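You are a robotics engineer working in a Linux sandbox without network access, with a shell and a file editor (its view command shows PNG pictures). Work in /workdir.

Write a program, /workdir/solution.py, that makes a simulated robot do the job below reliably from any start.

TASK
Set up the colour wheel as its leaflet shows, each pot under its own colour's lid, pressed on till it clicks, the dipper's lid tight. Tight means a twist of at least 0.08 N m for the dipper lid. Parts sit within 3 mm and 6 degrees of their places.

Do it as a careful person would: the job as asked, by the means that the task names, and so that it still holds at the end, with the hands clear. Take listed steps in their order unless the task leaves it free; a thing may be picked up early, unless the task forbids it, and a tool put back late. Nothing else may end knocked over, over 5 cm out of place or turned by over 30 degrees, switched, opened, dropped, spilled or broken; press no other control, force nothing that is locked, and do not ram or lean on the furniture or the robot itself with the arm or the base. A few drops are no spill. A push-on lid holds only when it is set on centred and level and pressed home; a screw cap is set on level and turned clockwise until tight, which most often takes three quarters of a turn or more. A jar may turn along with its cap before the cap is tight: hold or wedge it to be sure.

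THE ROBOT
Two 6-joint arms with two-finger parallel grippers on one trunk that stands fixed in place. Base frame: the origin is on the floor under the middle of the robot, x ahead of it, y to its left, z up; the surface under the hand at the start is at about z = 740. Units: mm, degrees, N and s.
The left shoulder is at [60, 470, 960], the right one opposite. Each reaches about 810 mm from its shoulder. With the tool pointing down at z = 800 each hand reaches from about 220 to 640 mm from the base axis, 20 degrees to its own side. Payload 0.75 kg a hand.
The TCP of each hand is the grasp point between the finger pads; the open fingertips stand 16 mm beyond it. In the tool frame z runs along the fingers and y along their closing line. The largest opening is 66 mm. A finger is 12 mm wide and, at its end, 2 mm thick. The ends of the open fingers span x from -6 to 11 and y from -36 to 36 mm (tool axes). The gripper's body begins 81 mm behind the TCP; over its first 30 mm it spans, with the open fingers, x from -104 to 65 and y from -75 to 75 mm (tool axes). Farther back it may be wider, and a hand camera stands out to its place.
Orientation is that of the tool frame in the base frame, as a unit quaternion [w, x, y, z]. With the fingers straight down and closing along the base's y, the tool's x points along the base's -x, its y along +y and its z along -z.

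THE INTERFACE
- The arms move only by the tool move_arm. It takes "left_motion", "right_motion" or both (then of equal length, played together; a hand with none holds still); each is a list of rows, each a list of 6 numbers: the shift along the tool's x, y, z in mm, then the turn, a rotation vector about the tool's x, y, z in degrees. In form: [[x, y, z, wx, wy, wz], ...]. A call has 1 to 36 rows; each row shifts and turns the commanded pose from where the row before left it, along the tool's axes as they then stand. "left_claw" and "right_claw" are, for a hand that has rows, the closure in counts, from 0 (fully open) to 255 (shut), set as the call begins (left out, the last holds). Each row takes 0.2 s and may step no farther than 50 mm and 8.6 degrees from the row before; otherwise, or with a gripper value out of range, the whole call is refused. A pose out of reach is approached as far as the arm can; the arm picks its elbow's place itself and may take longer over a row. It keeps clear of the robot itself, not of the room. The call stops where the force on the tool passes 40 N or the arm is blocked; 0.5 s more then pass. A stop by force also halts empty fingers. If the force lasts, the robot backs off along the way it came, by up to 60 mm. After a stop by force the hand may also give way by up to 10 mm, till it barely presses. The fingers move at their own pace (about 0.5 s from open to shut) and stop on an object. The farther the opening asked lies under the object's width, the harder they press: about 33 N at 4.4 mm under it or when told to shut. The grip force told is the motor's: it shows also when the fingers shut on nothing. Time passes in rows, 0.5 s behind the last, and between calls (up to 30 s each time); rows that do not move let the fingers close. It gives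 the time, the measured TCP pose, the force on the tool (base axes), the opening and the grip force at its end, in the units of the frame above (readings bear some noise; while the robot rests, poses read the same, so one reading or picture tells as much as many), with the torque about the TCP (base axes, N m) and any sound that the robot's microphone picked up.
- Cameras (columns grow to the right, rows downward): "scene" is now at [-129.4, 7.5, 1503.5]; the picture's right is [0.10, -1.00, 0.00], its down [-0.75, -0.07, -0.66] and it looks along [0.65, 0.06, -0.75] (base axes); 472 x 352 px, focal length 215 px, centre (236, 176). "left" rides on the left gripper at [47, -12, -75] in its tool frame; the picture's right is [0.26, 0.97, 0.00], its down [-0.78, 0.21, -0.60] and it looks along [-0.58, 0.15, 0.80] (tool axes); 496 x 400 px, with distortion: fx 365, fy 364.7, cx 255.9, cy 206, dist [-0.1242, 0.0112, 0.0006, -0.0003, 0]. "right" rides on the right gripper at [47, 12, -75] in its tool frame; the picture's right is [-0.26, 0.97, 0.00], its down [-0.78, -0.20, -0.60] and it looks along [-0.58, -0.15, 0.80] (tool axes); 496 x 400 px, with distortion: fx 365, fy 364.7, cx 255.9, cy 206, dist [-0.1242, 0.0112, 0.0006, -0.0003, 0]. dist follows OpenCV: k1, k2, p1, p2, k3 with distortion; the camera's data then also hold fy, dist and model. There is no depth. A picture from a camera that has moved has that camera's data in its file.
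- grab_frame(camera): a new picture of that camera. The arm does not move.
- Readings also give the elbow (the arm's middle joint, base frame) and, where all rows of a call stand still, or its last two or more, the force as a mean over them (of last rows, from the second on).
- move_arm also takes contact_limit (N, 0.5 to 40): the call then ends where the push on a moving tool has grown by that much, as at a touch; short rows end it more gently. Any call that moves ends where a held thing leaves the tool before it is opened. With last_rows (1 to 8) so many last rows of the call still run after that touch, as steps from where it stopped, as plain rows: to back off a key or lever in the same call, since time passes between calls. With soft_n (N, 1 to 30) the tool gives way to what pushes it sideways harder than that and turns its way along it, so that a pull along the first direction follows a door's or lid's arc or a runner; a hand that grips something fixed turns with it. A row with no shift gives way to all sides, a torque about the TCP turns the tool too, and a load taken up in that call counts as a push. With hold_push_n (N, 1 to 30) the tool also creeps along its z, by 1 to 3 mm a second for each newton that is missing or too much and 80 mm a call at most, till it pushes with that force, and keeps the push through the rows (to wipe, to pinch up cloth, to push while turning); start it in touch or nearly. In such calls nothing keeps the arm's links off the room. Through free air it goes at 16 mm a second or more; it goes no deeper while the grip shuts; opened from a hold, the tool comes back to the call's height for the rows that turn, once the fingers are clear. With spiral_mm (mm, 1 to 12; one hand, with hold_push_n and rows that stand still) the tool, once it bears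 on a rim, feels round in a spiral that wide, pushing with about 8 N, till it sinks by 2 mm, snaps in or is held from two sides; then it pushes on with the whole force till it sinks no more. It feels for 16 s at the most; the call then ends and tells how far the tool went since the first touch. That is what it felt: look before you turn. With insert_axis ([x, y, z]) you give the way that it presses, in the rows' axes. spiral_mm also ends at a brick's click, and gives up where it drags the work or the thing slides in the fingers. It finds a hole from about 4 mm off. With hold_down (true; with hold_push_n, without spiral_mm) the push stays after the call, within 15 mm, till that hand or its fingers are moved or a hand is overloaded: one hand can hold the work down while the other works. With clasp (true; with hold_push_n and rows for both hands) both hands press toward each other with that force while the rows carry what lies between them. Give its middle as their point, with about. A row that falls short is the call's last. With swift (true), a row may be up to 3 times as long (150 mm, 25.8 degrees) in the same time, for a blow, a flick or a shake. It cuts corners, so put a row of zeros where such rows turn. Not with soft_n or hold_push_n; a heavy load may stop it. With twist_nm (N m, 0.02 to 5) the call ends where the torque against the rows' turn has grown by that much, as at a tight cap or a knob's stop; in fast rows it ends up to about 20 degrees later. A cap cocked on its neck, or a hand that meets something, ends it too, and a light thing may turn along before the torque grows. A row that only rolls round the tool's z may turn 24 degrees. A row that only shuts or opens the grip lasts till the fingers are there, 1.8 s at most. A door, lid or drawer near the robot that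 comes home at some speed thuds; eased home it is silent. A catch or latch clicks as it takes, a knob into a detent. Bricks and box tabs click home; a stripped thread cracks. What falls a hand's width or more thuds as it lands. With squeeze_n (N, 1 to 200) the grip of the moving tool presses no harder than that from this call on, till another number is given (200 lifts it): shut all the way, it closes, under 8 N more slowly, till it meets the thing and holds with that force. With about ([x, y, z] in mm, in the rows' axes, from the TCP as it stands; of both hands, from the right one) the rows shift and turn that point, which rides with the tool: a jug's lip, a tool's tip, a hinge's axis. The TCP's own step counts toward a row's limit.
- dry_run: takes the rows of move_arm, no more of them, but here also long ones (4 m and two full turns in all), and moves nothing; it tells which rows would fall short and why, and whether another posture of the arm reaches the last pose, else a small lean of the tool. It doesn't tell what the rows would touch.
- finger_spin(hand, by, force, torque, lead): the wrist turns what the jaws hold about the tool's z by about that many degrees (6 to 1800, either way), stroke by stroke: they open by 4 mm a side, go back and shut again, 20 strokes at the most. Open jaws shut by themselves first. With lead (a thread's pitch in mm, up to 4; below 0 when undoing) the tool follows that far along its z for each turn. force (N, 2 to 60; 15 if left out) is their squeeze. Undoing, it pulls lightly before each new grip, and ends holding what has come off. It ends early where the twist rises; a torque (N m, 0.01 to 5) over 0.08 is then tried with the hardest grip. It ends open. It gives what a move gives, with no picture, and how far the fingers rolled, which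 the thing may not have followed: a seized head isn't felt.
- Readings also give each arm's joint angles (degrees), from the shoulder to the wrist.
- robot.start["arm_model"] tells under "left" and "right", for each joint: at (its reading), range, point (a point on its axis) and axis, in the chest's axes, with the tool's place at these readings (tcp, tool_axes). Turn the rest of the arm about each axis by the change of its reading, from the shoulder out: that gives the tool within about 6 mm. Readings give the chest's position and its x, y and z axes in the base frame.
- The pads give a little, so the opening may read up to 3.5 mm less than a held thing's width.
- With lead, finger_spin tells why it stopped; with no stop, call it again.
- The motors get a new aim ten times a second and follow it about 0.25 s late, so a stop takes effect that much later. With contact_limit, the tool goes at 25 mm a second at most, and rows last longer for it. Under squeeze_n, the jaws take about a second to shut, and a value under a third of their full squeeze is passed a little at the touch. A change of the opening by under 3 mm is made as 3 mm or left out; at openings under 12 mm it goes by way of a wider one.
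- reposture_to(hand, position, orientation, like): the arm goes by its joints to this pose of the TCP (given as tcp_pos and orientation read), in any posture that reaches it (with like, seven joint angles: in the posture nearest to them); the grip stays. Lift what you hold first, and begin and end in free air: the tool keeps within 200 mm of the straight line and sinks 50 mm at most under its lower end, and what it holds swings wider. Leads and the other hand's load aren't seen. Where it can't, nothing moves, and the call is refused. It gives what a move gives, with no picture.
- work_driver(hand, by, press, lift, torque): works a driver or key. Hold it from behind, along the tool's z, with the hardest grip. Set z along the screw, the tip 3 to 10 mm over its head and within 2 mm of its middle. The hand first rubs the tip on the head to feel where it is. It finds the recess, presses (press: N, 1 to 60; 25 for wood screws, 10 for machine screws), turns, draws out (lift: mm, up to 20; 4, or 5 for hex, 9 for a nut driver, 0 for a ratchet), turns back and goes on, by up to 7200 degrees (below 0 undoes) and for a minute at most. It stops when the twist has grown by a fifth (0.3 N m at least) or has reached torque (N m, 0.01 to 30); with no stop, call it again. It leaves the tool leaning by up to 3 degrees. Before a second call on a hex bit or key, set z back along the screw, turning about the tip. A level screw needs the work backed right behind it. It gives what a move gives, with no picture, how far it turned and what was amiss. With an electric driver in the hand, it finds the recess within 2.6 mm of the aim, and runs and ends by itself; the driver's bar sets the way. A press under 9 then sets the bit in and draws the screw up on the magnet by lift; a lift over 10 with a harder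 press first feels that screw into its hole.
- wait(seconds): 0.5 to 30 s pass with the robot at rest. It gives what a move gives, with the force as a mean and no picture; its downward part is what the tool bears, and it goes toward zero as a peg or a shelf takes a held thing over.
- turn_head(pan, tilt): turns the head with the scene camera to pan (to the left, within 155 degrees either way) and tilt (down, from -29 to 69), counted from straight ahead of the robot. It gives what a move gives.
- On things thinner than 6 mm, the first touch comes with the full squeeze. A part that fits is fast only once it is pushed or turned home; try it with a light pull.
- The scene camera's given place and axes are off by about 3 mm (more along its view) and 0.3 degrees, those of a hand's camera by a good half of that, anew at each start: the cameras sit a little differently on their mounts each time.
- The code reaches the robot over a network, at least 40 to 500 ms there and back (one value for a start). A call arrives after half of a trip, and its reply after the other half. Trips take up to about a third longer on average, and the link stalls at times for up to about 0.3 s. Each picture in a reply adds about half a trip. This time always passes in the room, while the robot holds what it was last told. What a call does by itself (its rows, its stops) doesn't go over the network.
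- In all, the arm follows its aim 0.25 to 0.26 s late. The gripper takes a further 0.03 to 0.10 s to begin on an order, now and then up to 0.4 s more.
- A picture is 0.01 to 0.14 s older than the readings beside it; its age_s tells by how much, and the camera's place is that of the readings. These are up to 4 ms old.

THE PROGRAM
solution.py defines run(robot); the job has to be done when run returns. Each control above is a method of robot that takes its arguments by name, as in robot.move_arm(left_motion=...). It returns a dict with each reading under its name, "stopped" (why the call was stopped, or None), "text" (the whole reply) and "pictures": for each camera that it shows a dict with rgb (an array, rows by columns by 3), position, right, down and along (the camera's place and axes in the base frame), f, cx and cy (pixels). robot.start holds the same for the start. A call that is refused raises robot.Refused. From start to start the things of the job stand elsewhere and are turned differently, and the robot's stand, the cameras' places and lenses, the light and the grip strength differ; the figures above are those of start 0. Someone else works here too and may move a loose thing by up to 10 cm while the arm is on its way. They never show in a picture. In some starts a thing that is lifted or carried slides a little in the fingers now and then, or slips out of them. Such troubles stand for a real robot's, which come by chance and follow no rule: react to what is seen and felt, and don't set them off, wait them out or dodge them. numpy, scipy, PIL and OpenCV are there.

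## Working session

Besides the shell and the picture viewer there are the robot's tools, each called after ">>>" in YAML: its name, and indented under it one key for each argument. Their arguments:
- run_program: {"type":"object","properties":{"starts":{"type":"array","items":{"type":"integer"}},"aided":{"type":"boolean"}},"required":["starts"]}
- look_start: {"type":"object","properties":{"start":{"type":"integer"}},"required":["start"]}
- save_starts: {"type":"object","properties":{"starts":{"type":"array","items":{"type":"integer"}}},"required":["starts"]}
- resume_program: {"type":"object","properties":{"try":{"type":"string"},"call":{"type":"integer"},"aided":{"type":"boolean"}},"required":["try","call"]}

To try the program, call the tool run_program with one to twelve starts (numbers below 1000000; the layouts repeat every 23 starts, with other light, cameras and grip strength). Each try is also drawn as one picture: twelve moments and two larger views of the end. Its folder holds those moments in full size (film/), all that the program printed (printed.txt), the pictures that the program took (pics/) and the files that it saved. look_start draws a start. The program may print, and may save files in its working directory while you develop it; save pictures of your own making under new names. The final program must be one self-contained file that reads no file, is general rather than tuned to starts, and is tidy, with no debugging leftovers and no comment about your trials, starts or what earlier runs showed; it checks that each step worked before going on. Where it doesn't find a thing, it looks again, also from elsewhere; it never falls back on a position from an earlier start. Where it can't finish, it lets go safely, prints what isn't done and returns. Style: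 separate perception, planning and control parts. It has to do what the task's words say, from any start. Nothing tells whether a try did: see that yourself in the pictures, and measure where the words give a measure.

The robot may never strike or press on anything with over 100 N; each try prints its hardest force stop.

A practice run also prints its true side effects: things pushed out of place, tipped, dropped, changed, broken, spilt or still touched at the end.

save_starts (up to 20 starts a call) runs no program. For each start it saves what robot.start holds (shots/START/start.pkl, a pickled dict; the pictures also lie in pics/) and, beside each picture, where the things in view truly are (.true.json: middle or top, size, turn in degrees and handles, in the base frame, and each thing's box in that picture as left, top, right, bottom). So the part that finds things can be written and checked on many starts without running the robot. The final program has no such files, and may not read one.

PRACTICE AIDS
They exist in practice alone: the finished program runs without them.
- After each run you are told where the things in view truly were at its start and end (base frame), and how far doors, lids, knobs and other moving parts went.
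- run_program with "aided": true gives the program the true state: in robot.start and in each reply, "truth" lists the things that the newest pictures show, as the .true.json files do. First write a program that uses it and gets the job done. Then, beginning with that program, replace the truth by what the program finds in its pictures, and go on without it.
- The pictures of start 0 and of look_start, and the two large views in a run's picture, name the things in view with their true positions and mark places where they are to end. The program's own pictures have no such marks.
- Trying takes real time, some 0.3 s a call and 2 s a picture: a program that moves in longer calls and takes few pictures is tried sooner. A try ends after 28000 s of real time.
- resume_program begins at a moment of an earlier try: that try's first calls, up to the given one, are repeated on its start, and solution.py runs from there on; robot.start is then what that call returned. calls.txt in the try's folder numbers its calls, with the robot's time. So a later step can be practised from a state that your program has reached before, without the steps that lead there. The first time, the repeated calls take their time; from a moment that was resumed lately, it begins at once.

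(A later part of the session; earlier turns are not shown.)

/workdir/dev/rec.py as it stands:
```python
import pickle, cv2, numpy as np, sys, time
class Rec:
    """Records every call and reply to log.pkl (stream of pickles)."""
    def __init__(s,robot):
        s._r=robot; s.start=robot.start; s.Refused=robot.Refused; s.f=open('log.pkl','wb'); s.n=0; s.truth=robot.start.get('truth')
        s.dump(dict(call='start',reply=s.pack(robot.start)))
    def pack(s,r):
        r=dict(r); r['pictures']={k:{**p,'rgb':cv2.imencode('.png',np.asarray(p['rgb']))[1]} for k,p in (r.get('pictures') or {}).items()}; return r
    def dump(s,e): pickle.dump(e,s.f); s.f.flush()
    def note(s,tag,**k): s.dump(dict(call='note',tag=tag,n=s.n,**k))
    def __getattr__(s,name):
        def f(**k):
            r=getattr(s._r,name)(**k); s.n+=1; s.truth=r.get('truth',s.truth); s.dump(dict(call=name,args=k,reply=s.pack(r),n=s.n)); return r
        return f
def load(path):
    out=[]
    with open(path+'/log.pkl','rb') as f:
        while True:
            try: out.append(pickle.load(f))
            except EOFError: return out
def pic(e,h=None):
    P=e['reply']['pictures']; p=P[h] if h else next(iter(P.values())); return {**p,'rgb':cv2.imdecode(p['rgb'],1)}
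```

```bash
cd /workdir; cat src/e_arm.py src/f_job.py
```

```text
# ======================================================================================
# Control: one arm
# ======================================================================================

SAG = rad([0.0, 0.5, 0.0, 0.0, 0.0, 0.0])
SPARE = rad([5.0, 0.7, 5.0, 5.0, 5.0, 5.0])
STIFFNESS = 1000 * np.array([60.0, 240.0, 250.0, 25.0, 110.0, 10.0])
MOST_ERROR = np.r_[[4.0] * 3, [rad(0.8)] * 3]


def read_pose(reply, hand):
    w, x, y, z = reply[hand + "_orientation"]
    return frame(Rotation.from_quat([x, y, z, w]).as_matrix(), reply[hand + "_tcp_pos"])


def claw_for(opening):
    return int(np.clip(round(np.interp(opening, (0, 14, 56.2, FULL_OPENING), (255, 200, 40, 0))), 0, 255))


class Slipped(Exception):
    """The load has left the fingers."""


class Arm:
    """Moves an arm to true poses.  Its joints stick and lag, so the aim of each is led past
    its goal by an amount that is learnt on the way."""

    def __init__(self, robot, hand):
        self.robot, self.hand = robot, hand
        self.side = 1 if hand == "left" else -1
        self._read_model(robot.start)
        self.chain = self.read_chain
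        picture = robot.start["pictures"][hand]
        self.mount = inverse(read_pose(robot.start, hand)) @ camera_pose(picture)
        self.heard = ""
        self.load, self.held = None, np.eye(4)  # the part in the hand, and its pose in the tool's frame
        self._take(robot.start)
        self.command = self.read_chain.pose(self.angles)
        self.bias = np.zeros(6)
        self.play = rad([0.28, 0.75, 0.35, 0.15, 0.2, 0.28])

    def _read_model(self, start):
        model = start["arm_model"][self.hand]
        chest = frame(np.array(start.get("chest axes", np.eye(3)), float).T, start.get("chest position", (0, 0, 960)))
        self.joints = [j for j, (low, high) in enumerate(model["range"]) if high > low]
        points = apply(chest, model["point"])[self.joints]
        tool = chest @ frame(nearest_rotation(np.array(model["tool_axes"]).T), model["tcp"])
        corners = np.array([points[1], points[2], points[4], tool[:3, 3]])
        self.read_chain = Chain(points[1], np.linalg.norm(np.diff(corners, axis=0), axis=1))
        angles = self.read_chain.solve(tool)
        axes = np.array(model["axis"])[self.joints] @ chest[:3, :3].T
        self.senses = np.sign((self.read_chain.links(angles)[0] * axes).sum(1))
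        self.origins = angles - self.senses * rad(model["at"])[self.joints]
        self.limits = np.sort(self.origins[:, None] + self.senses[:, None] * rad(model["range"])[self.joints], 1)

    def _take(self, reply):
        """Takes over a reply's readings; the tool's pose refines the coarse joint angles."""
        self.reply = reply
        self.heard += str(reply.get("heard", ""))
        self.opening = reply[self.hand + "_gripper_width"]
        angles = self.origins + self.senses * rad(reply[self.hand + "_joint angles"])[self.joints]
        weights = np.r_[[1 / 0.12] * 3, [1 / rad(0.05)] * 3]
        slopes = self.read_chain.jacobian(angles) * weights[:, None]
        error = step_between(self.read_chain.pose(angles), read_pose(reply, self.hand)) * weights
        self.angles = angles + np.linalg.solve(slopes.T @ slopes + np.eye(6) / rad(0.04) ** 2, slopes.T @ error)

    @property
    def pose(self):
        return self.chain.pose(self.angles)

    def reaches(self, pose, bend=rad(16)):
        """Whether the arm reaches a pose with its elbow and wrist bent and no joint at its end."""
        angles = self.chain.solve(pose)
        return bool(angles[2] > bend and angles[4] > rad(9) and abs(angles[3]) < rad(130)
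                    and (angles > self.limits[:, 0] + SPARE).all() and (angles < self.limits[:, 1] - SPARE).all())

    def load_shape(self):
        """A list of the load's points in the tool's frame; empty without a load."""
        return [apply(self.held, part_shape(self.load.kind))] if self.load else []

    def picture(self):
        return self.robot.grab_frame(camera=self.hand)["pictures"][self.hand]

    def view(self, picture=None):
        """A new view from the hand's camera, with the fingers marked as covering it."""
        view = View(picture or self.picture(), self.pose @ self.mount)
        view.hide_fingers(self.pose, self.opening)
        return view

    def send(self, commands, rest=0, opening=None, **options):
        """Plays a list of commanded poses, one row each, then rests for some rows.  False if
        the arm was stopped or fell short."""
        poses = [self.command]
        for goal in commands:
            start, step = poses[-1], step_between(poses[-1], goal)
            count = int(max(np.linalg.norm(step[:3]) / 48, np.linalg.norm(step[3:]) / rad(8.3))) + 1
            poses += [nudged(start, step * (k + 1) / count) for k in range(count)]
        poses += [poses[-1]] * rest
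        if opening is not None:
            options[self.hand + "_claw"] = claw_for(opening)
        for first in range(0, len(poses) - 1, 36):
            part = poses[first:first + 37]
            steps = [inverse(a) @ b for a, b in zip(part, part[1:])]
            rows = [np.r_[s[:3, 3], np.degrees(turn_of(s[:3, :3]))].round(4).tolist() for s in steps]
            self._take(self.robot.move_arm(**{self.hand + "_motion": rows}, **options))
            halted = self.reply["stopped"] or "out of reach" in self.reply["text"]
            self.command = self.read_chain.pose(self.angles) if halted else part[-1]
            if self.load and self.opening < self.load.kind.width - 4:
                raise Slipped()
            if halted:
                return False
        return True

    def command_for(self, angles, way):
        """The command that brings the joints to these angles, each coming that way (-1, 0, 1)."""
        return nudged(self.read_chain.pose(angles + way * self.play - SAG), self.bias)

    def levers(self, angles, point):
        """How a point of the tool moves with each joint."""
        slopes = self.chain.jacobian(angles)
        return slopes[:3] + np.cross(slopes[3:].T, self.chain.pose(angles)[:3, :3] @ point).T

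    def pushing(self, angles, point, force, way=np.zeros(6)):
        """The command with which a point of the tool, held up at these angles, pushes down with
        a force.  The shoulder is on its way down; the other joints come the given way."""
        give = self.levers(angles, point).T @ (-force * UP) / STIFFNESS
        return self.command_for(angles + give, np.where(np.arange(6) == 1, 1.0, way))

    def grip(self, opening, squeeze=200.0):
        self.send([], rest=4, opening=opening, squeeze_n=squeeze)

    def relax(self):
        """Eases the push off whatever the hand bears on, without lifting the hand."""
        step = step_between(self.command, self.pushing(self.angles, TIP, 0.0))
        self.send([nudged(self.command, share * step) for share in (0.35, 0.7, 1.0)])

    def bearing(self):
        """The rotation about the upright whose x points from the shoulder to the tool."""
        return turn_z(heading(self.pose[:3, 3] - self.chain.shoulder))

    def lead(self, path):
        """Commands that draw the sticking joints along a list of joint angles, and the way in
        which each joint goes last."""
        commands, at, way = [], self.angles, np.zeros(6)
        for angles in path:
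            moves = np.abs(angles - at) > rad(0.03)
            way = np.where(moves, np.sign(angles - at), way)
            at = np.where(moves, angles, at)
            commands.append(self.command_for(at, way))
        return commands, way

    def trace(self, goals, speed):
        """Joint angles, a row apart, along straight lines through the goals at `speed` mm/s."""
        path, start = [], self.pose
        for goal in goals:
            step = step_between(start, goal)
            length = max(np.linalg.norm(step[:3]), 250 * np.linalg.norm(step[3:]))
            count = int(length / (0.2 * speed)) + 1
            shares = np.arange(1, count + 1) / count
            if goal is goals[-1] and length / count > 5:
                shares = np.r_[shares[:-1], 1 - np.array([0.45, 0.15, 0.0]) / count]
            path += [self.chain.solve(nudged(start, step * share)) for share in shares]
            start = goal
        return path

    def follow(self, path, learn=True, **options):
        commands, way = self.lead(path)
        done = self.send(commands, **options)
        if done and learn:
            error = step_between(self.pose, self.chain.pose(path[-1]))
            self.bias = self.bias + 0.3 * np.clip(error, -MOST_ERROR, MOST_ERROR)
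            levers = self.chain.jacobian(self.angles)[:3, :2]
            self.play[:2] += 0.15 * way[:2] * np.clip(error[:3] @ levers / (levers ** 2).sum(0), -0.006, 0.006)
        return done

    def move(self, *goals, speed=150.0, **options):
        """Moves through the goals in free air."""
        return self.follow(self.trace(goals, speed), **options)

    def settle(self, goal, point=np.zeros(3), level=0.7, height=1.5, tries=6, learn=True):
        """Homes in on a goal till a point of the tool is within the bounds.  Gives what is left."""
        for attempt in range(tries + 1):
            error = apply(goal, point) - apply(self.pose, point)
            if attempt == tries or (np.hypot(*error[:2]) < level and abs(error[2]) < height):
                return error
            levers = self.levers(self.angles, point)
            joints = [0, 1, 4]
            change = np.zeros(6)
            change[joints] = np.linalg.solve(levers[:, joints], error)
            if np.abs(step_between(self.chain.pose(self.angles + change), goal)[3:]).max() < rad(1.0):
                self.follow([self.angles + change], learn)
            else:
                self.move(goal, speed=40.0, learn=learn)


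# ======================================================================================
# The job: finding its bearings
# ======================================================================================

# Views of the wheel for calibration: distance, and the tool's yaw, pitch and roll in degrees.
CALIBRATION_VIEWS = ((300, 0, -10, 0), (240, 35, 5, 0), (330, 30, 0, 35), (220, 0, 12, -30), (250, -35, 5, 0),
                     (330, -30, 0, -35), (210, 0, 12, 30), (250, 0, 22, 0), (185, 0, 5, 0))
HEAD_POSES = ((0, 50), (0, 38), (25, 50), (-25, 50), (0, 62))


class Stuck(Exception):
    """The job can't go on."""


class Scout:
    """Moves the hands' cameras over the table and keeps the table's model up to date."""

    def __init__(self, robot):
        self.robot = robot
        self.arms = [Arm(robot, hand) for hand in HANDS]
        self.out = set(self.arms)  # the arms that aren't parked
        self.dropped = set()  # the parts that have slipped out of a hand
        self.missed = set()  # the parts that a hand didn't find as expected when it came to take them
        self.table = None

    def travel(self, arm, goal, opening=FULL_OPENING):
        """Takes the tool up, across and down to the goal.  False if the arm was stopped."""
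        for other in self.out - {arm}:
            self.park(other)
        self.out.add(arm)
        up, *across = crossing(arm, goal)
        return ((up[2, 3] < arm.pose[2, 3] + 3 or arm.move(up, speed=110.0))
                and arm.move(*across, speed=170.0 if arm.load else 220.0, opening=None if arm.load else opening)
                and (across[-1][2, 3] < goal[2, 3] + 1 or arm.move(goal, speed=110.0)))

    def park(self, arm):
        up, *across = crossing(arm, parking(arm))
        arm.move(up, speed=110.0)
        arm.move(*across, speed=220.0, opening=FULL_OPENING)
        self.out.discard(arm)

    def find_table(self):
        """Finds the wheel and the mat with the head's camera."""
        for arm in self.arms:
            self.park(arm)
        for pan, tilt in HEAD_POSES:
            self.robot.turn_head(pan=pan, tilt=tilt)
            picture = self.robot.grab_frame(camera="scene")["pictures"]["scene"]
            view = View(picture, camera_pose(picture))
            wheel, contrast = search_wheel(view, frame(np.eye(3), [520.0, 0.0, WHEEL_Z]), 330)
            if contrast > 0.45:
                self.table = Table(search_mat(view, wheel[:3, 3]), wheel)
                return
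        raise Stuck("the colour wheel was not found")

    def calibrate(self, arm):
        """Fits the arm's errors to views of the wheel, starting afresh if the wheel is moved.
        Gives what the fit was made from."""
        table, model = self.table, None
        for distance, *turns in CALIBRATION_VIEWS * 4:
            goal = viewpoint(arm, table, table.wheel[:3, 3], distance, *rad(turns))
            if goal is None or not self.travel(arm, goal):
                continue
            picture = arm.picture()
            if model is None:
                start = self.robot.start
                arm.mount = locate_camera([(start["pictures"][arm.hand], start[arm.hand + "_gripper_width"]),
                                           (picture, arm.opening)], arm.mount)
                model = ArmModel(arm.read_chain, arm.mount, [])
            view = arm.view(picture)
            seen = sight_bare_wheel(view, table.wheel, oriented=bool(model.sightings))
            if seen is None:
                continue
            if np.linalg.norm(seen[:3, 3] - table.wheel[:3, 3]) > 35:
                model.sightings.clear()
            model.sightings.append((arm.angles, inverse(view.pose) @ seen))
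            [truth], wheel, misfit = fit_arms([model], levelled(seen, WHEEL_Z))
            if misfit > 1.5:
                del model.sightings[:-1]
                table.wheel = levelled(seen, WHEEL_Z)
                continue
            (arm.chain, arm.mount), table.wheel = truth, wheel
            if len(model.sightings) == len(CALIBRATION_VIEWS):
                return model
        raise Stuck(f"the {arm.hand} hand's camera gave no steady view of the wheel")

    def calibrate_both(self):
        """Calibrates each arm, makes sure that both saw the wheel in one place, and fits them together."""
        models, wheels = {}, {}
        for arm in self.arms:
            models[arm], wheels[arm] = self.calibrate(arm), self.table.wheel
        for arm in self.arms * 3:
            moved = inverse(wheels[arm]) @ self.find_wheel(arm)
            if np.linalg.norm(moved[:3, 3]) < 3:
                break
            wheels[arm] = self.table.wheel
            models[arm].sightings[:] = [(angles, seen @ moved) for angles, seen in models[arm].sightings]
        truths, self.table.wheel, _ = fit_arms(list(models.values()), levelled(self.table.wheel, WHEEL_Z))
        for arm, truth in zip(models, truths):
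            arm.chain, arm.mount = truth

    def find_wheel(self, arm):
        """Looks for the wheel from above, and all round its last place if it isn't there."""
        table = self.table
        for offset in ((0, 0), (0, 90), (0, -90), (90, 0), (-90, 0)):
            goal = viewpoint(arm, table, table.wheel[:3, 3] + [*offset, 0], 300, pitch=rad(-15), high=0.1)
            if goal is not None and self.travel(arm, goal):
                view = arm.view()
                guess, _ = search_wheel(view, table.wheel, 140, table.empty_wells())
                if self.update_wheel(arm, view, guess, (10, 6, 3, 2), least=50):
                    return table.wheel
        raise Stuck("the colour wheel was lost")

    def update_wheel(self, arm, view, guess, spans=(6, 3, 2), least=12):
        """Fits the wheel near a guess, leaving out what parts cover.  False if it isn't there."""
        table = self.table
        view = view.without([apply(guess @ seat, part_shape(part.kind)) for part, seat in table.seated.items()]
                            + [apply(pose, part_shape(part.kind)) for part, pose in table.loose.items()]
                            + [apply(arm.pose, points) for points in arm.load_shape()])
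        outline = wheel_outline(table.empty_wells(), THE_DIPPER not in table.seated)
        fit = fit_outline([view], guess, outline, spans, doubt_of(6, 1.0, 0.3, 4), levelled(guess, WHEEL_Z))
        if fit.matched < least or fit.share < 0.55:
            return False
        table.wheel = fit.pose
        return True

    def look_down(self, point):
        """A view from high above a point, by the nearer hand that can give one; None if none can."""
        for arm in sorted(self.arms, key=lambda arm: -arm.side * point[1] - 40 * (arm in self.out)):
            goal = viewpoint(arm, self.table, point, 290, pitch=rad(-21), high=0.2)
            if goal is not None and self.travel(arm, goal):
                return arm.view()
        return None

    def survey(self):
        """Looks over the whole table: first for the mat's edges, then for all parts."""
        table = self.table
        views = [view for view in map(self.look_down, survey_spots(table, 0)) if view]
        table.mat = fit_outline(views, table.mat, mat_outline(), (24, 12, 6, 3), doubt_of(8, 0.1, 0.02, 1.5), slack=1.5).pose
        table.loose = agree([sighting for view in views for sighting in sight_parts(view, table)])
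        missing = [part for part in STEPS if part not in table.loose]
        if missing:
            self.search(missing, survey_spots(table, 1) + survey_spots(table, 2))

    def search(self, wanted, spots):
        """Looks at one spot after another till the wanted parts are found, and takes note of others
        that have moved.  Gives the last view."""
        table, sightings = self.table, []
        known = {part: pose for part, pose in table.loose.items() if part not in wanted}
        for view in filter(None, map(self.look_down, spots)):
            sightings += [sighting for sighting in sight_parts(view, table) if not mistaken(sighting, known)]
            found = agree(sightings)
            table.loose.update({part: pose for part, pose in found.items() if part not in table.loose
                                or np.linalg.norm(pose[:3, 3] - table.loose[part][:3, 3]) > 10})
            for part in wanted:
                pose = recognise(view, part, table.loose[part]) if part in table.loose else None
                if pose is not None and not mistaken(Sighting(part, view.eye, pose, 1.0), table.poses()):
                    table.loose[part] = found[part] = pose
            if all(part in found for part in wanted):
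                return view
        raise Stuck(", ".join(f"the {part}" for part in wanted if part not in found) + " could not be found")

    def look_round(self, point):
        """Close views of a point from three sides."""
        arm, views = max(self.arms, key=lambda arm: arm.side * point[1]), []
        for yaw in rad([-40, 0, 40]):
            goal = viewpoint(arm, self.table, point, 185, yaw, rad(-10), high=0.0)
            if goal is not None and self.travel(arm, goal):
                views.append(arm.view())
        return views

    def locate(self, part):
        """Makes sure where a loose part is, looking ever farther round its last place.  False if it
        stays unsure."""
        table, place = self.table, self.table.loose[part][:3, 3]
        if part is THE_DIPPER and part in self.dropped and self.locate_lying_dipper():
            return True
        if table.off_wheel(place) < 0 and self.locate_closely(part, []):
            return True
        spots = sorted((spot for sweep in range(3) for spot in survey_spots(table, sweep)),
                       key=lambda spot: np.linalg.norm(spot - place))
        view = self.search([part], [place, *(place + ring(70.0, 4)[0]), *spots])
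        if part is THE_DIPPER or table.off_wheel(table.loose[part][:3, 3]) <= part.kind.radius:
            return self.locate_closely(part, [view])
        if part in self.missed and not lies(table.loose[part]):
            self.locate_closely(part, [view])
        return True

    def locate_closely(self, part, earlier):
        """Looks at a part from several sides: on the wheel or on another part it may rest at any height
        and tilt, and the dipper's foot may be turned any way.  False if the views don't agree."""
        table, guess = self.table, self.table.loose[part]
        views = self.look_round(guess[:3, 3] - part.kind.height / 1.5 * UP)
        on_wheel = table.off_wheel(guess[:3, 3]) <= part.kind.radius
        if on_wheel or part is not THE_DIPPER:
            pose = triangulate(earlier + views, part, guess) if views else None
            if pose is None or table.is_bare_base(part, pose):
                return False
            table.loose[part] = pose if on_wheel or not sits(pose, guess) else guess
        return part is not THE_DIPPER or self.locate_foot(views)

    def locate_lying_dipper(self):
        """Looks for the dipper on its side round its last place.  If it isn't there, it is taken to stand."""
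        table, last = self.table, self.table.loose[THE_DIPPER]
        view = self.look_down(last[:3, 3])
        guesses = search_lying_dipper(view, table, last[:3, 3]) if view else []
        while guesses:
            middle = apply(guesses[0], -DIPPER.height / 2 * UP)
            if (views := self.look_round(middle)) and (pose := fit_lying_dipper(views, guesses)) is not None:
                table.loose[THE_DIPPER] = pose
                return True
            guesses = [guess for guess in guesses if np.linalg.norm(guess[:3, 3] - middle) > 60]
        table.loose[THE_DIPPER] = levelled(last, table.floor(last[:3, 3]) + DIPPER.height)
        return False

    def locate_foot(self, views):
        """Finds out how the dipper's six-sided foot is turned.  False if the views don't agree."""
        sights = [(view, seen) for view in views
                  if (seen := recognise(view, THE_DIPPER, self.table.loose[THE_DIPPER])) is not None]
        if len(sights) < 2 or np.ptp([seen[:3, 3] for _, seen in sights], axis=0).max() > 5:
            return False
        pose = sights[-1][1]
        self.table.loose[THE_DIPPER] = frame(turn_onto(UP, pose[:3, 2]) @ turn_z(orient_dipper(sights)), pose[:3, 3])
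        return True
```

```bash
cd /workdir; cat src/g_work.py; cat dev/hook.py dev/resume.py dev/x_drop.py
```

```text
# ======================================================================================
# The job: setting up the wheel
# ======================================================================================

ATTEMPTS = 12
LAID_DOUBT, SEATED_DOUBT = doubt_of(3, 3, 4, 0.01), doubt_of(3, 0.5, 1.5, 0.01)
RESTING_DROPS = (0.5, 3.0)
MOST_TURN = rad(36)
# A load that meets the far edge of its seat jams there, while the near edge leads it in; so it is aimed
# a little short, and feels its way back first.  Steps are away from the shoulder, sideways and up.
SEATING_AIM = np.array([-0.9, 0.0, 0.0])
FEELING_STEPS = np.array([[-1.5, 0, 0], [-1, 1.5, 0], [-1, -1.5, 0], [-2.5, 0, 0], [0.8, 1.5, 0], [0.8, -1.5, 0]])
PRESS_FORCES = (10.0, 17.0, 24.0, 30.0)
SCREW_PUSH, SCREW_SQUEEZE, SCREW_TWIST = 5.0, 22.0, 0.2


class Job(Scout):
    """Carries the parts to the wheel in the leaflet's order and fastens them."""

    def __init__(self, robot):
        super().__init__(robot)
        self.done = []

    def perform(self):
        self.find_table()
        self.calibrate_both()
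        self.survey()
        self.fetch_wheel()
        for part in STEPS * 3:
            if shut_in(self.arms, self.table, part):
                self.carry(part, direct=False)
        for part in STEPS:
            self.install(part)

    def install(self, part):
        for _ in range(ATTEMPTS):
            self.fetch_wheel()
            arm = self.carry(part)
            if arm and self.inspect(arm, part) and self.fasten(arm, part):
                self.done.append(part)
                return
        raise Stuck(f"the {part} would not go into its place")

    def fetch_wheel(self):
        """Draws the wheel nearer if some of its wells are out of reach, after clearing its way."""
        for _ in range(6):
            if seats_in_reach(self.arms, self.table.wheel, rad(36)) or not (drag := plan_drag(self.arms, self.table)):
                return
            if drag.blockers:
                self.carry(drag.blockers[0], direct=False)
            else:
                self.drag_wheel(drag.arm, drag.tool, drag.shift)
                self.find_wheel(drag.arm)

    def drag_wheel(self, arm, tool, shift):
        """Sets the shut fingers into a well and draws the wheel along, making up for what the arm lags."""
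        table, wheel = self.table, self.table.wheel
        if not (self.travel(arm, backed(tool, STANDOFF), 0.0) and self.update_wheel(arm, arm.view(), wheel)):
            return
        tool = table.wheel @ inverse(wheel) @ tool
        arm.move(shifted(tool, 25 * UP), shifted(tool, 12 * UP), speed=60.0)
        arm.settle(shifted(tool, 12 * UP), TIP, level=2.0)
        lag = np.zeros(3)
        for goal in (shifted(tool, share * shift) for share in (0.0, 0.5, 0.8, 1.0, 1.0)):
            if not arm.move(shifted(goal, lag), speed=25.0, learn=False):
                break
            lag = np.clip(lag + 0.8 * (goal[:3, 3] - arm.pose[:3, 3]) * [1, 1, 0], -30, 30)
        table.wheel = shifted(table.wheel, (arm.pose[:3, 3] - tool[:3, 3]) * [1, 1, 0] - WELL_SLACK * unit(shift))
        arm.move(shifted(arm.pose, -5 * unit(shift)), shifted(arm.pose, 30 * UP - 8 * unit(shift)), speed=40.0)

    def carry(self, part, direct=True):
        """Makes one move with a loose part.  Gives the arm if that has left it in its seat."""
        table = self.table
        if not self.locate(part):
            return None
        move = plan_move(self.arms, table, part, direct)
        if move.arm is None:
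            if direct:
                self.make_room(part)
            return None
        try:
            if self.pick(move.arm, part, move.grasp):
                if move.goal is None and self.seat(move.arm):
                    return move.arm
                self.set_down(move.arm, move.goal)
        except Slipped:
            table.loose[part] = levelled(move.arm.pose @ move.arm.held, MAT_Z + part.kind.height)
            move.arm.load = None
            self.dropped.add(part)
        return None

    def make_room(self, part):
        other = blocker_of(self.arms, self.table, part)
        if other is None:
            raise Stuck(f"no hand can take the {part} to its place")
        self.carry(other, direct=False)

    def pick(self, arm, part, grasp):
        """Takes hold of a loose part.  False if it is not where it was, or not in the grip."""
        table, kind = self.table, part.kind
        if not self.travel(arm, backed(table.loose[part] @ grasp, STANDOFF), kind.opening):
            return False
        pose = recognise(arm.view(), part, table.loose[part])
        if pose is None:
            self.missed.add(part)
            return False
        self.missed.discard(part)
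        table.loose[part], tool = pose, pose @ grasp
        if not arm.move(backed(tool, 15), tool, speed=60.0):
            return False
        arm.settle(tool, TIP, level=1.2, tries=3)
        arm.grip(0.0)
        if abs(arm.opening - kind.width) > 3:
            self.let_go(arm, kind)
            return False
        arm.heard = ""
        arm.load, arm.held = part, inverse(arm.pose) @ table.loose.pop(part)
        arm.held[1, 3] = 0.0
        return True

    def let_go(self, arm, kind):
        arm.load = None
        arm.relax()
        arm.grip(kind.opening)
        arm.move(backed(arm.pose, STANDOFF), speed=70.0)

    def hover(self, arm, tool):
        """Brings the load above its place of release and sees how it sits in the fingers.  Gives the view."""
        for _ in range(3):
            if self.travel(arm, hovering(tool)):
                break
        return self.view_load(arm)

    def view_load(self, arm):
        view = arm.view()
        if (seen := recognise_held(view, arm.load, arm.pose, arm.pose @ arm.held)) is not None:
            arm.held = inverse(arm.pose) @ seen
        return view

    def lower(self, arm, tool, entry=None):
        """Lowers the load straight down.  If it enters something `entry` mm above the end, the aim is
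        set right just before and just after that.  Gives how far short of the end it stays."""
        foot = apply(arm.held, -arm.load.kind.height * UP)
        above = shifted(tool, ((entry or 4.0) + 2.5) * UP)
        arm.move(shifted(tool, (HOVER - 5) * UP), above, speed=60.0)
        arm.settle(above, foot, level=0.9 if entry else 2.0)
        if entry:
            inside = shifted(tool, (entry - 1.5) * UP)
            arm.move(inside, speed=20.0, learn=False)
            arm.settle(inside, foot, level=0.6, height=2.5, tries=3, learn=False)
        arm.move(tool, speed=20.0, learn=False)
        return arm.pose[2, 3] - tool[2, 3]

    def set_down(self, arm, goal=None):
        """Stands the load on the given spot or on another free one; failing that, lays it down as it is."""
        table, part = self.table, arm.load
        for spot in [goal] * (goal is not None) + table.free_spots(part):
            if (tool := plan_release(arm, table, spot, RESTING_DROPS)) is None:
                continue
            self.hover(arm, tool)
            if (tool := plan_release(arm, table, spot, RESTING_DROPS, MOST_TURN)) is not None:
                self.lower(arm, tool)
                break
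        else:
            if (tool := plan_riddance(arm, table)) is None or not self.travel(arm, tool):
                raise Stuck(f"there is no place to put the {part} down")
            spot = levelled(arm.pose @ arm.held, MAT_Z + part.kind.height)
        table.loose[part] = frame(spot[:3, :3], np.r_[(arm.pose @ arm.held)[:2, 3], spot[2, 3]])
        self.let_go(arm, part.kind)

    def seat(self, arm):
        """Lays the load into its seat and lets go of it.  False if it is still in the hand."""
        table, part, base = self.table, arm.load, base_of(arm.load)
        depth = part.kind.height - {LID: LID_LAID, CAP: CAP_LAID}[part.kind] if base else WELL_DEPTH
        drops = (-1.0,) if base else (1.0, 3.5, MOST_DROP)
        wheel_sure = False
        for _ in range(4):
            if (tool := plan_release(arm, table, table.seat(part), drops)) is None:
                break
            if not self.check_seat(arm, self.hover(arm, tool)) and not wheel_sure:
                self.find_wheel(arm)
                wheel_sure = True
                continue
            seat, wheel_sure = table.seat(part), False
            if (tool := plan_release(arm, table, seat, drops, MOST_TURN)) is None:
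                continue
            if self.insert(arm, tool, depth - ((tool @ arm.held)[2, 3] - seat[2, 3])):
                table.seated[part] = inverse(table.wheel) @ seat
                self.let_go(arm, part.kind)
                return True
        return False

    def insert(self, arm, tool, way_in):
        """Lowers the load into its seat.  True if it is upright and far enough in to slide home when let go."""
        kind, height = arm.load.kind, (tool @ arm.held)[2, 3]
        if kind is CAP:
            self.lower(arm, tool, way_in)
            self.wiggle(arm, tool, np.vstack([ring(2.0, 6)[0], ring(2.0, 6)[0][:1]]))
            return True
        tool = shifted(tool, arm.bearing() @ SEATING_AIM)
        caught = 0.6 * way_in if kind is LID else way_in - 1.2
        if self.lower(arm, tool, way_in) < (caught if kind is DIPPER else 0.6 * way_in):
            return True
        self.wiggle(arm, tool, FEELING_STEPS @ arm.bearing().T)
        self.view_load(arm)
        pose = arm.pose @ arm.held
        return pose[2, 3] - height < caught and tilt_of(pose) < rad(4.5)

    def check_seat(self, arm, view):
        """Brings the wheel, and the part that a lid is to close, up to date from a close view."""
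        table, base = self.table, base_of(arm.load)
        found = self.update_wheel(arm, view, table.wheel, (12, 6, 3, 2))
        view = view.without([apply(arm.pose, points) for points in arm.load_shape()])
        if base and (seen := recognise(view, base, table.wheel @ table.seated[base], SEATED_DOUBT)) is not None:
            table.seated[base] = inverse(table.wheel) @ seen
            return True
        return found

    def wiggle(self, arm, tool, steps):
        """Feels for the way in, bearing down lightly, with a load that has landed on an edge."""
        start = arm.pose[2, 3]
        lightly = shifted(tool, max(0.0, start - 5.5 - tool[2, 3]) * UP)
        for step in steps:
            arm.follow([arm.chain.solve(shifted(lightly, step))], learn=False)
            if arm.pose[2, 3] < start - 2.5:
                break
        arm.move(tool, speed=20.0, learn=False)

    def inspect(self, arm, part):
        """Whether a part that has just been let go sits well in its seat; if not, it counts as loose.
        Where the first look leaves a doubt, the wheel and the part are sought afresh."""
        table, view, post = self.table, arm.view(), arm.pose
        self.update_wheel(arm, view, table.wheel)
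        seat = table.seat(part)
        pose = recognise(view, part, seat, LAID_DOUBT)
        if pose is not None and sits(pose, seat):
            pose = fit_part(view, part.kind, frame(seat[:3, :3], np.r_[pose[:2, 3], seat[2, 3]]), 2.0, SEATED_DOUBT).pose
        else:
            self.find_wheel(arm)
            self.unseat(part, table.seat(part) if pose is None else pose)
            if not (self.locate(part) and sits(table.loose[part], table.seat(part)) and self.travel(arm, post)):
                return False
            pose = levelled(table.loose.pop(part), seat[2, 3])
        table.seated[part] = inverse(table.wheel) @ pose
        return True

    def unseat(self, part, pose):
        del self.table.seated[part]
        self.table.loose[part] = pose

    def fasten(self, arm, part):
        fast = self.press(arm, part) if part.kind is LID else self.screw() if part.kind is CAP else True
        if not fast:
            self.unseat(part, self.table.wheel @ self.table.seated[part])
        return fast

    def press(self, arm, part):
        """Presses on a lid's middle with the shut fingers' lower corner till it snaps."""
        top, rotation = (self.table.wheel @ self.table.seated[part])[:3, 3], arm.pose[:3, :3]
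        corner = TIP + np.clip(-25 * rotation[2, 0], -5, 5) * np.array([1.0, 0.0, 0.0])
        tool = frame(rotation, top - rotation @ corner)
        if "snap" not in arm.heard:
            arm.grip(0.0)
            arm.move(shifted(tool, 12 * UP), shifted(tool, 3 * UP), speed=50.0)
            arm.settle(shifted(tool, 3 * UP), corner)
            arm.move(shifted(tool, -2 * UP), speed=15.0, learn=False)
            angles = arm.angles
            for force in PRESS_FORCES:
                if not arm.send([arm.pushing(angles, corner, force - less) for less in (4, 2, 0)]) or "snap" in arm.heard:
                    break
            arm.move(shifted(arm.pose, 12 * UP), backed(tool, STANDOFF - 8), speed=60.0, learn=False)
        return "snap" in arm.heard

    def screw(self):
        """Turns the dipper's lid clockwise, stroke by stroke, till it resists and sits low and level."""
        table = self.table
        for _ in range(5):
            cap = table.wheel @ table.seated[THE_CAP]
            arm, tools = plan_strokes(self.arms, table, cap)
            if arm is None or not self.travel(arm, backed(tools[0], STANDOFF)):
                return False
            arm.move(backed(tools[0], 15), speed=60.0)
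            tight = any(self.stroke(arm, [shifted(tool, -0.7 * count * UP) for tool in tools]) for count in range(3))
            arm.move(backed(arm.pose, STANDOFF), speed=70.0)
            view = arm.view()
            self.update_wheel(arm, view, table.wheel)
            cap = recognise(view, THE_CAP, cap, doubt_of(2, 3, 3, 0.01))
            if cap is None or tilt_of(cap) > rad(5):
                return False
            table.seated[THE_CAP] = inverse(table.wheel) @ cap
            if tight and table.seated[THE_CAP][2, 3] < DIPPER.height - WELL_DEPTH + CAP_HOME + 1.8:
                return True
        return False

    def stroke(self, arm, tools):
        """Goes back round the lid with open jaws, grips it and turns it.  True if it resists."""
        nearest = int(np.argmin([np.linalg.norm(step_between(arm.pose, tool)[3:]) for tool in tools]))
        arm.move(*tools[nearest::-3], tools[0], speed=150.0)
        arm.settle(tools[0], TIP, level=1.2, height=1.0, tries=3)
        arm.grip(0.0, SCREW_SQUEEZE)
        path = [arm.chain.solve(tool) for tool in tools]
        commands = [arm.pushing(angles, TIP, SCREW_PUSH, np.sign(angles - before) * [1, 0, 0, 1, 0, 1])
                    for before, angles in zip(path, path[1:])]
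        arm.send(commands, twist_nm=SCREW_TWIST)
        tight = "torque grew" in str(arm.reply["stopped"]) and abs(arm.opening - CAP.width) < 3
        arm.relax()
        arm.grip(FULL_OPENING)
        return tight

    def finish(self):
        """Puts down whatever a hand still holds, and takes the hands out of the way."""
        for arm in self.arms:
            if arm.load:
                with suppress(Stuck, Slipped):
                    self.set_down(arm)
                arm.load = None
            self.park(arm)


def run(robot):
    job = Job(robot)
    try:
        job.perform()
    except (Stuck, robot.Refused) as trouble:
        print(f"Stopped: {trouble}.")
        print("Not done:", ", ".join(str(part) for part in STEPS if part not in job.done))
    job.finish()


import sys, time, pickle, functools, traceback
sys.path.insert(0, '/workdir/dev')
from rec import Rec
np.set_printoptions(precision=1, suppress=True, linewidth=200)
TAG = ['']
ROBOT = [None]
TRACE = open('trace.txt', 'w', buffering=1)
DEPTH = [0]
def log(*a): print('%4d' % ROBOT[0].n, ' ' * DEPTH[0], *a, file=TRACE)
_view = Arm.view
def _logged_view(self, picture=None):
    v = _view(self, picture)
    self.robot.note(TAG[0] or sys._getframe(1).f_code.co_name, hand=self.hand, camera=v.pose, tool=self.pose, opening=self.opening)
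    return v
Arm.view = _logged_view

def part_named(name):
    if name == 'water dipper': return THE_DIPPER
    if name == 'dipper lid': return THE_CAP
    w = name.split()
    if name.endswith('paint pot'): return Part(POT, w[0])
    if name.endswith('pot lid'): return Part(LID, w[0])

def true_pose(e):
    p = part_named(e['name']); t = rad(e['tilt']); ax = np.array([-np.sin(t), 0, np.cos(t)])
    c = np.array(e['centre'], float)
    if t < 0.05: return frame(turn_z(rad(e['yaw'])), [c[0], c[1], e['foot_top_z'][0] + p.kind.height])
    return stance(c + ax * p.kind.height / 2, ax)

def show(x):
    if isinstance(x, Arm): return x.hand[0].upper()
    if isinstance(x, Part): return str(x)
    if isinstance(x, Kind): return x.name
    if isinstance(x, Move): return 'Move(%.1f %s lean %s goal %s)' % (x.cost, show(x.arm), x.arm and round(np.degrees(np.arccos(-x.grasp[2, 2])) * np.sign(x.grasp[2, 0] * -1)), show(x.goal))
    if isinstance(x, np.ndarray) and x.shape == (4, 4): return '%s<%.1f@%.0f' % (x[:3, 3], np.degrees(tilt_of(x)), np.degrees(heading(x[:3, 2])))
    if isinstance(x, (float, np.floating)): return '%.2f' % x
    if isinstance(x, tuple): return '(' + ' '.join(show(y) for y in x) + ')'
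    if isinstance(x, (View, Table, list, Scout)): return ''
    return str(x)

def truth_of(part):
    return [(e['centre'], e['tilt'], e['yaw']) for e in ROBOT[0].truth or [] if part_named(e['name']) == part]

def traced(f, enter=True):
    @functools.wraps(f)
    def g(*a, **k):
        head = f.__name__ + ' ' + ' '.join(filter(None, (show(x) for x in a)))
        if enter: log('>', head); DEPTH[0] += 1
        try: r = f(*a, **k)
        finally: DEPTH[0] -= enter
        log('<', f.__name__ if enter else head, '=', show(r), *(truth_of(a[1]) if f.__name__ in ('recognise', 'triangulate') else ()))
        return r
    return g

for name in ('install', 'carry', 'make_room', 'seat', 'set_down', 'screw', 'press', 'survey', 'calibrate_both', 'drag_wheel', 'review', 'turn_over'):
    if hasattr(Job, name): setattr(Job, name, traced(getattr(Job, name)))
for name in ('pick', 'hover', 'lower', 'inspect', 'stroke', 'find_wheel', 'locate', 'locate_foot', 'locate_closely', 'locate_lying_dipper', 'insert', 'check_seat', 'let_go'):
    if hasattr(Job, name): setattr(Job, name, traced(getattr(Job, name), False))
recognise, orient_dipper, triangulate = traced(recognise, False), traced(orient_dipper, False), traced(triangulate, False)
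Arm.settle = traced(Arm.settle, False)
_held = recognise_held
def recognise_held(view, part, tool, guess):
    r = _held(view, part, tool, guess); log('< recognise', part, show(guess), '=', show(r), *truth_of(part)); return r
_wiggle = Job.wiggle
def _logged_wiggle(self, arm, tool, steps):
    _wiggle(self, arm, tool, steps); log('< wiggled = %.2f' % (arm.pose[2, 3] - tool[2, 3]))
Job.wiggle = _logged_wiggle
_plan_move = plan_move
def plan_move(arms, table, part, direct=True):
    m = _plan_move(arms, table, part, direct); log('plan', str(part), show(table.loose[part]), show(m)); return m
_take = Arm._take
def _logged_take(self, reply):
    _take(self, reply)
    if reply.get('stopped') or reply.get('heard'): log('!!', self.hand, reply.get('stopped'), reply.get('heard'), self.pose[:3, 3], reply[self.hand + '_force'], reply[self.hand + '_moment'], self.opening)
Arm._take = _logged_take
_slip = Slipped.__init__
def _logged_slip(self, *a):
    _slip(self, *a); log('SLIP')
Slipped.__init__ = _logged_slip
_update = Scout.update_wheel
def _logged_update(self, *a, **k):
    old = self.table.wheel; ok = _update(self, *a, **k)
    log('wheel', ok, step_between(old, self.table.wheel)[:3], '%.1f' % np.degrees(step_between(old, self.table.wheel)[5])); return ok
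Scout.update_wheel = _logged_update

def snapshot(job):
    state = {k: v for k, v in job.__dict__.items() if k not in ('robot', 'arms', 'out', 'table')}
    arms = [{k: (v.__dict__ if isinstance(v, Chain) else v) for k, v in a.__dict__.items() if k not in ('robot', 'reply', 'load')} for a in job.arms]
    t = job.table
    return dict(arms=arms, out=[a.hand for a in job.out], done=[STEPS.index(p) for p in job.done], mat=t.mat, wheel=t.wheel,
                loose={STEPS.index(p): v for p, v in t.loose.items()}, seated={STEPS.index(p): v for p, v in t.seated.items()})
_carry = Job.carry
def _saved_carry(self, part, *a, **k):
    self.robot.note('state', part=STEPS.index(part), state=snapshot(self)); return _carry(self, part, *a, **k)
Job.carry = _saved_carry

_run = run
def run(robot):
    ROBOT[0] = robot = Rec(robot)
    t0 = time.process_time()
    try: _run(robot)
    except Exception: log(traceback.format_exc()); print(traceback.format_exc()[-600:])
    print('calls', robot.n, 'cpu %.0f' % (time.process_time() - t0))

import sys
sys.path.insert(0, '/workdir/dev')
from rec import load, pic
def rebuild(robot, run, call):
    """The job as it was at a call of an earlier try (table as at the last snapshot before it)."""
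    L = [e for e in load('/workdir/runs/' + run) if e.get('n', 0) <= call]
    st = dict(L[0]['reply']); st['pictures'] = {k: pic(L[0], k) for k in st['pictures']}
    class Proxy:
        start = st
        def __getattr__(s, name): return getattr(robot, name)
    job = Job(Proxy())
    S = [e for e in L if e['call'] == 'note' and e['tag'] == 'state'][-1]['state']
    for a, saved in zip(job.arms, S['arms']):
        for e in L:
            if e['call'] == 'move_arm' and a.hand + '_motion' in e['args']:
                for r in e['args'][a.hand + '_motion']: a.command = a.command @ frame(turn(rad(r[3:])), r[:3])
                a._take(e['reply'])
                if e['reply']['stopped']: a.command = a.read_chain.pose(a.angles)
        c = saved['chain']; a.chain = Chain(c['shoulder'], c['lengths'], c['zeros'])
        a.mount, a.bias, a.play, a.heard = saved['mount'], saved['bias'], saved['play'], ''
    job.table = Table(S['mat'], S['wheel'])
    job.table.loose = {STEPS[k]: v for k, v in S['loose'].items()}
    job.table.seated = {STEPS[k]: v for k, v in S['seated'].items()}
    job.done = [STEPS[k] for k in S['done']]
    job.out = {a for a in job.arms if np.linalg.norm(a.pose[:3, 3] - parking(a)[:3, 3]) > 40}
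    return job

import random
DROP = [None]
_send = Arm.send
def _dropping_send(self, commands, rest=0, opening=None, **options):
    if self.load and DROP[0] is not None and len(commands) > 5 and np.linalg.norm((commands[-1] - commands[0])[:2, 3]) > 80:
        k = int(DROP[0] * (len(commands) - 3)); DROP[0] = None
        if k: _send(self, commands[:k])
        load, self.load = self.load, None
        _send(self, commands[k:k + 3], opening=load.kind.opening + 6)
        log('note DROP', str(load), self.pose[:3, 3], *truth_of(load))
        self.load = load
        raise Slipped()
    return _send(self, commands, rest, opening, **options)
Arm.send = _dropping_send
_install = Job.install
def _trying_install(self, part):
    DROP[0] = random.random() if random.random() < 0.55 else None
    if base_of(part) and base_of(part) not in self.done: return
    try: _install(self, part)
    except Stuck as e:
        print('stuck', part, e); log('note STUCK', e, *truth_of(part))
        if part is THE_DIPPER: raise
Job.install = _trying_install
```

```bash
cd /workdir; grep -l "SLIP" runs/*/trace.txt | grep -v "^runs/032" ; cat tmp/calls.py; cat dev/rec.py; for r in $(grep -l "SLIP" runs/*/trace.txt | grep -v "^runs/032"); do echo "== $r"; grep -B3 "SLIP" $r | cut -c1-220; done
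```

```text
runs/025_start14/trace.txt
runs/029_start19/trace.txt
runs/033_start31/trace.txt
runs/033_start32/trace.txt
runs/033_start39/trace.txt
runs/033_start57/trace.txt
from v import *
def calls(run,a,b):
    for e in load(run):
        if e.get('n') and a<=e['n']<=b and e['call']=='move_arm':
            r=e['reply']; h='left' if 'left_motion' in e['args'] else 'right'; rows=np.array(e['args'][h+'_motion'])
            print(e['n'],h[0],'t %.1f'%r['t'],len(rows),'sum',rows.sum(0).round(1),{k:v for k,v in e['args'].items() if 'motion' not in k},'pos',r[h+'_tcp_pos'],'F',r[h+'_force'],'M',r[h+'_moment'],'w',r[h+'_gripper_width'],r[h+'_gripper_force'],r['stopped'] or '',r.get('heard') or '')
if __name__=='__main__': calls('runs/'+sys.argv[1],int(sys.argv[2]),int(sys.argv[3]))
import pickle, cv2, numpy as np, sys, time
class Rec:
    """Records every call and reply to log.pkl (stream of pickles)."""
    def __init__(s,robot):
        s._r=robot; s.start=robot.start; s.Refused=robot.Refused; s.f=open('log.pkl','wb'); s.n=0; s.truth=robot.start.get('truth')
        s.dump(dict(call='start',reply=s.pack(robot.start)))
    def pack(s,r):
        r=dict(r); r['pictures']={k:{**p,'rgb':cv2.imencode('.png',np.asarray(p['rgb']))[1]} for k,p in (r.get('pictures') or {}).items()}; return r
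    def dump(s,e): pickle.dump(e,s.f); s.f.flush()
    def note(s,tag,**k): s.dump(dict(call='note',tag=tag,n=s.n,**k))
    def __getattr__(s,name):
        def f(**k):
            r=getattr(s._r,name)(**k); s.n+=1; s.truth=r.get('truth',s.truth); s.dump(dict(call=name,args=k,reply=s.pack(r),n=s.n)); return r
        return f
def load(path):
    out=[]
    with open(path+'/log.pkl','rb') as f:
        while True:
            try: out.append(pickle.load(f))
            except EOFError: return out
def pic(e,h=None):
    P=e['reply']['pictures']; p=P[h] if h else next(iter(P.values())); return {**p,'rgb':cv2.imdecode(p['rgb'],1)}
== runs/025_start14/trace.txt
 378    < pick L yellow pot [-12.5   0.   -9.7]<90.0@-0 = True
 378    > set_down L [557.1 261.3 767. ]<90.0@-120
 380     !! left stopped in row 6 (left hand): the held thing left the tool; the commanded pose is now the measured one None [508.6 272.6 849.4] [2.6, -1.3, -0.6] [0.01, 0.06, -0.05] 0.0
 380     SLIP
== runs/029_start19/trace.txt
  96    < pick L dipper [-0.4  1.1 -2.6]<153.0@-70 = True
  96    > seat L
  98     !! left stopped in row 6 (left hand): the held thing left the tool; the commanded pose is now the measured one None [572.9 143.9 873.9] [1.4, -0.2, 0.7] [0.0, -0.03, 0.0] 0.0
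  98     SLIP
== runs/033_start31/trace.txt
 103    < pick L dipper [ 0.3 -0.6 -2.8]<164.0@-60 = True
 103    > set_down L [344.7 -51.  789.5]<0.0@0
 104     !! left stopped in row 6 (left hand): the held thing left the tool; the commanded pose is now the measured one None [562.2 236.  867.8] [0.6, 0.0, -2.7] [0.02, -0.07, -0.07] 0.0
 104     SLIP
== runs/033_start32/trace.txt
 409     < recognise yellow pot [355.  -38.2 819.4]<0.4@-116 = [355.9 -37.9 818.8]<0.3@-108
 409     < hover R [355.7 -38.2 780. ]<154.8@29 = 
 410     !! right stopped in row 6 (right hand): the held thing left the tool; the commanded pose is now the measured one None [358.  -35.9 792. ] [1.8, 2.3, -0.6] [-0.05, 0.04, -0.05] 0.0
 410     SLIP
== runs/033_start39/trace.txt
  96    < pick L dipper [ 0.6 -0.2 -2.8]<164.0@-20 = True
  96    > seat L
  97     !! left stopped in row 6 (left hand): the held thing left the tool; the commanded pose is now the measured one None [622.8 372.8 864.8] [-0.6, 0.8, -2.4] [-0.01, -0.08, 0.01] 0.0
  97     SLIP
--
 602    < pick R purple lid [-1.4 -1.2 10.6]<158.0@40 = True
 602    > seat R
 604     !! right stopped in row 6 (right hand): the held thing left the tool; the commanded pose is now the measured one None [452.6  40.8 848.3] [-0.2, -0.9, -0.7] [0.05, -0.05, -0.01] 0.0
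 604     SLIP
== runs/033_start57/trace.txt
 519    < pick R teal pot [1.3 1.5 2.4]<172.0@50 = True
 519    > set_down R [351.9   3.4 774. ]<0.0@0
 522     !! right stopped in row 4 (right hand): the held thing left the tool; the commanded pose is now the measured one None [359.4  15.7 822.1] [0.7, 1.5, 2.9] [-0.02, 0.02, -0.02] 0.0
 522     SLIP
```

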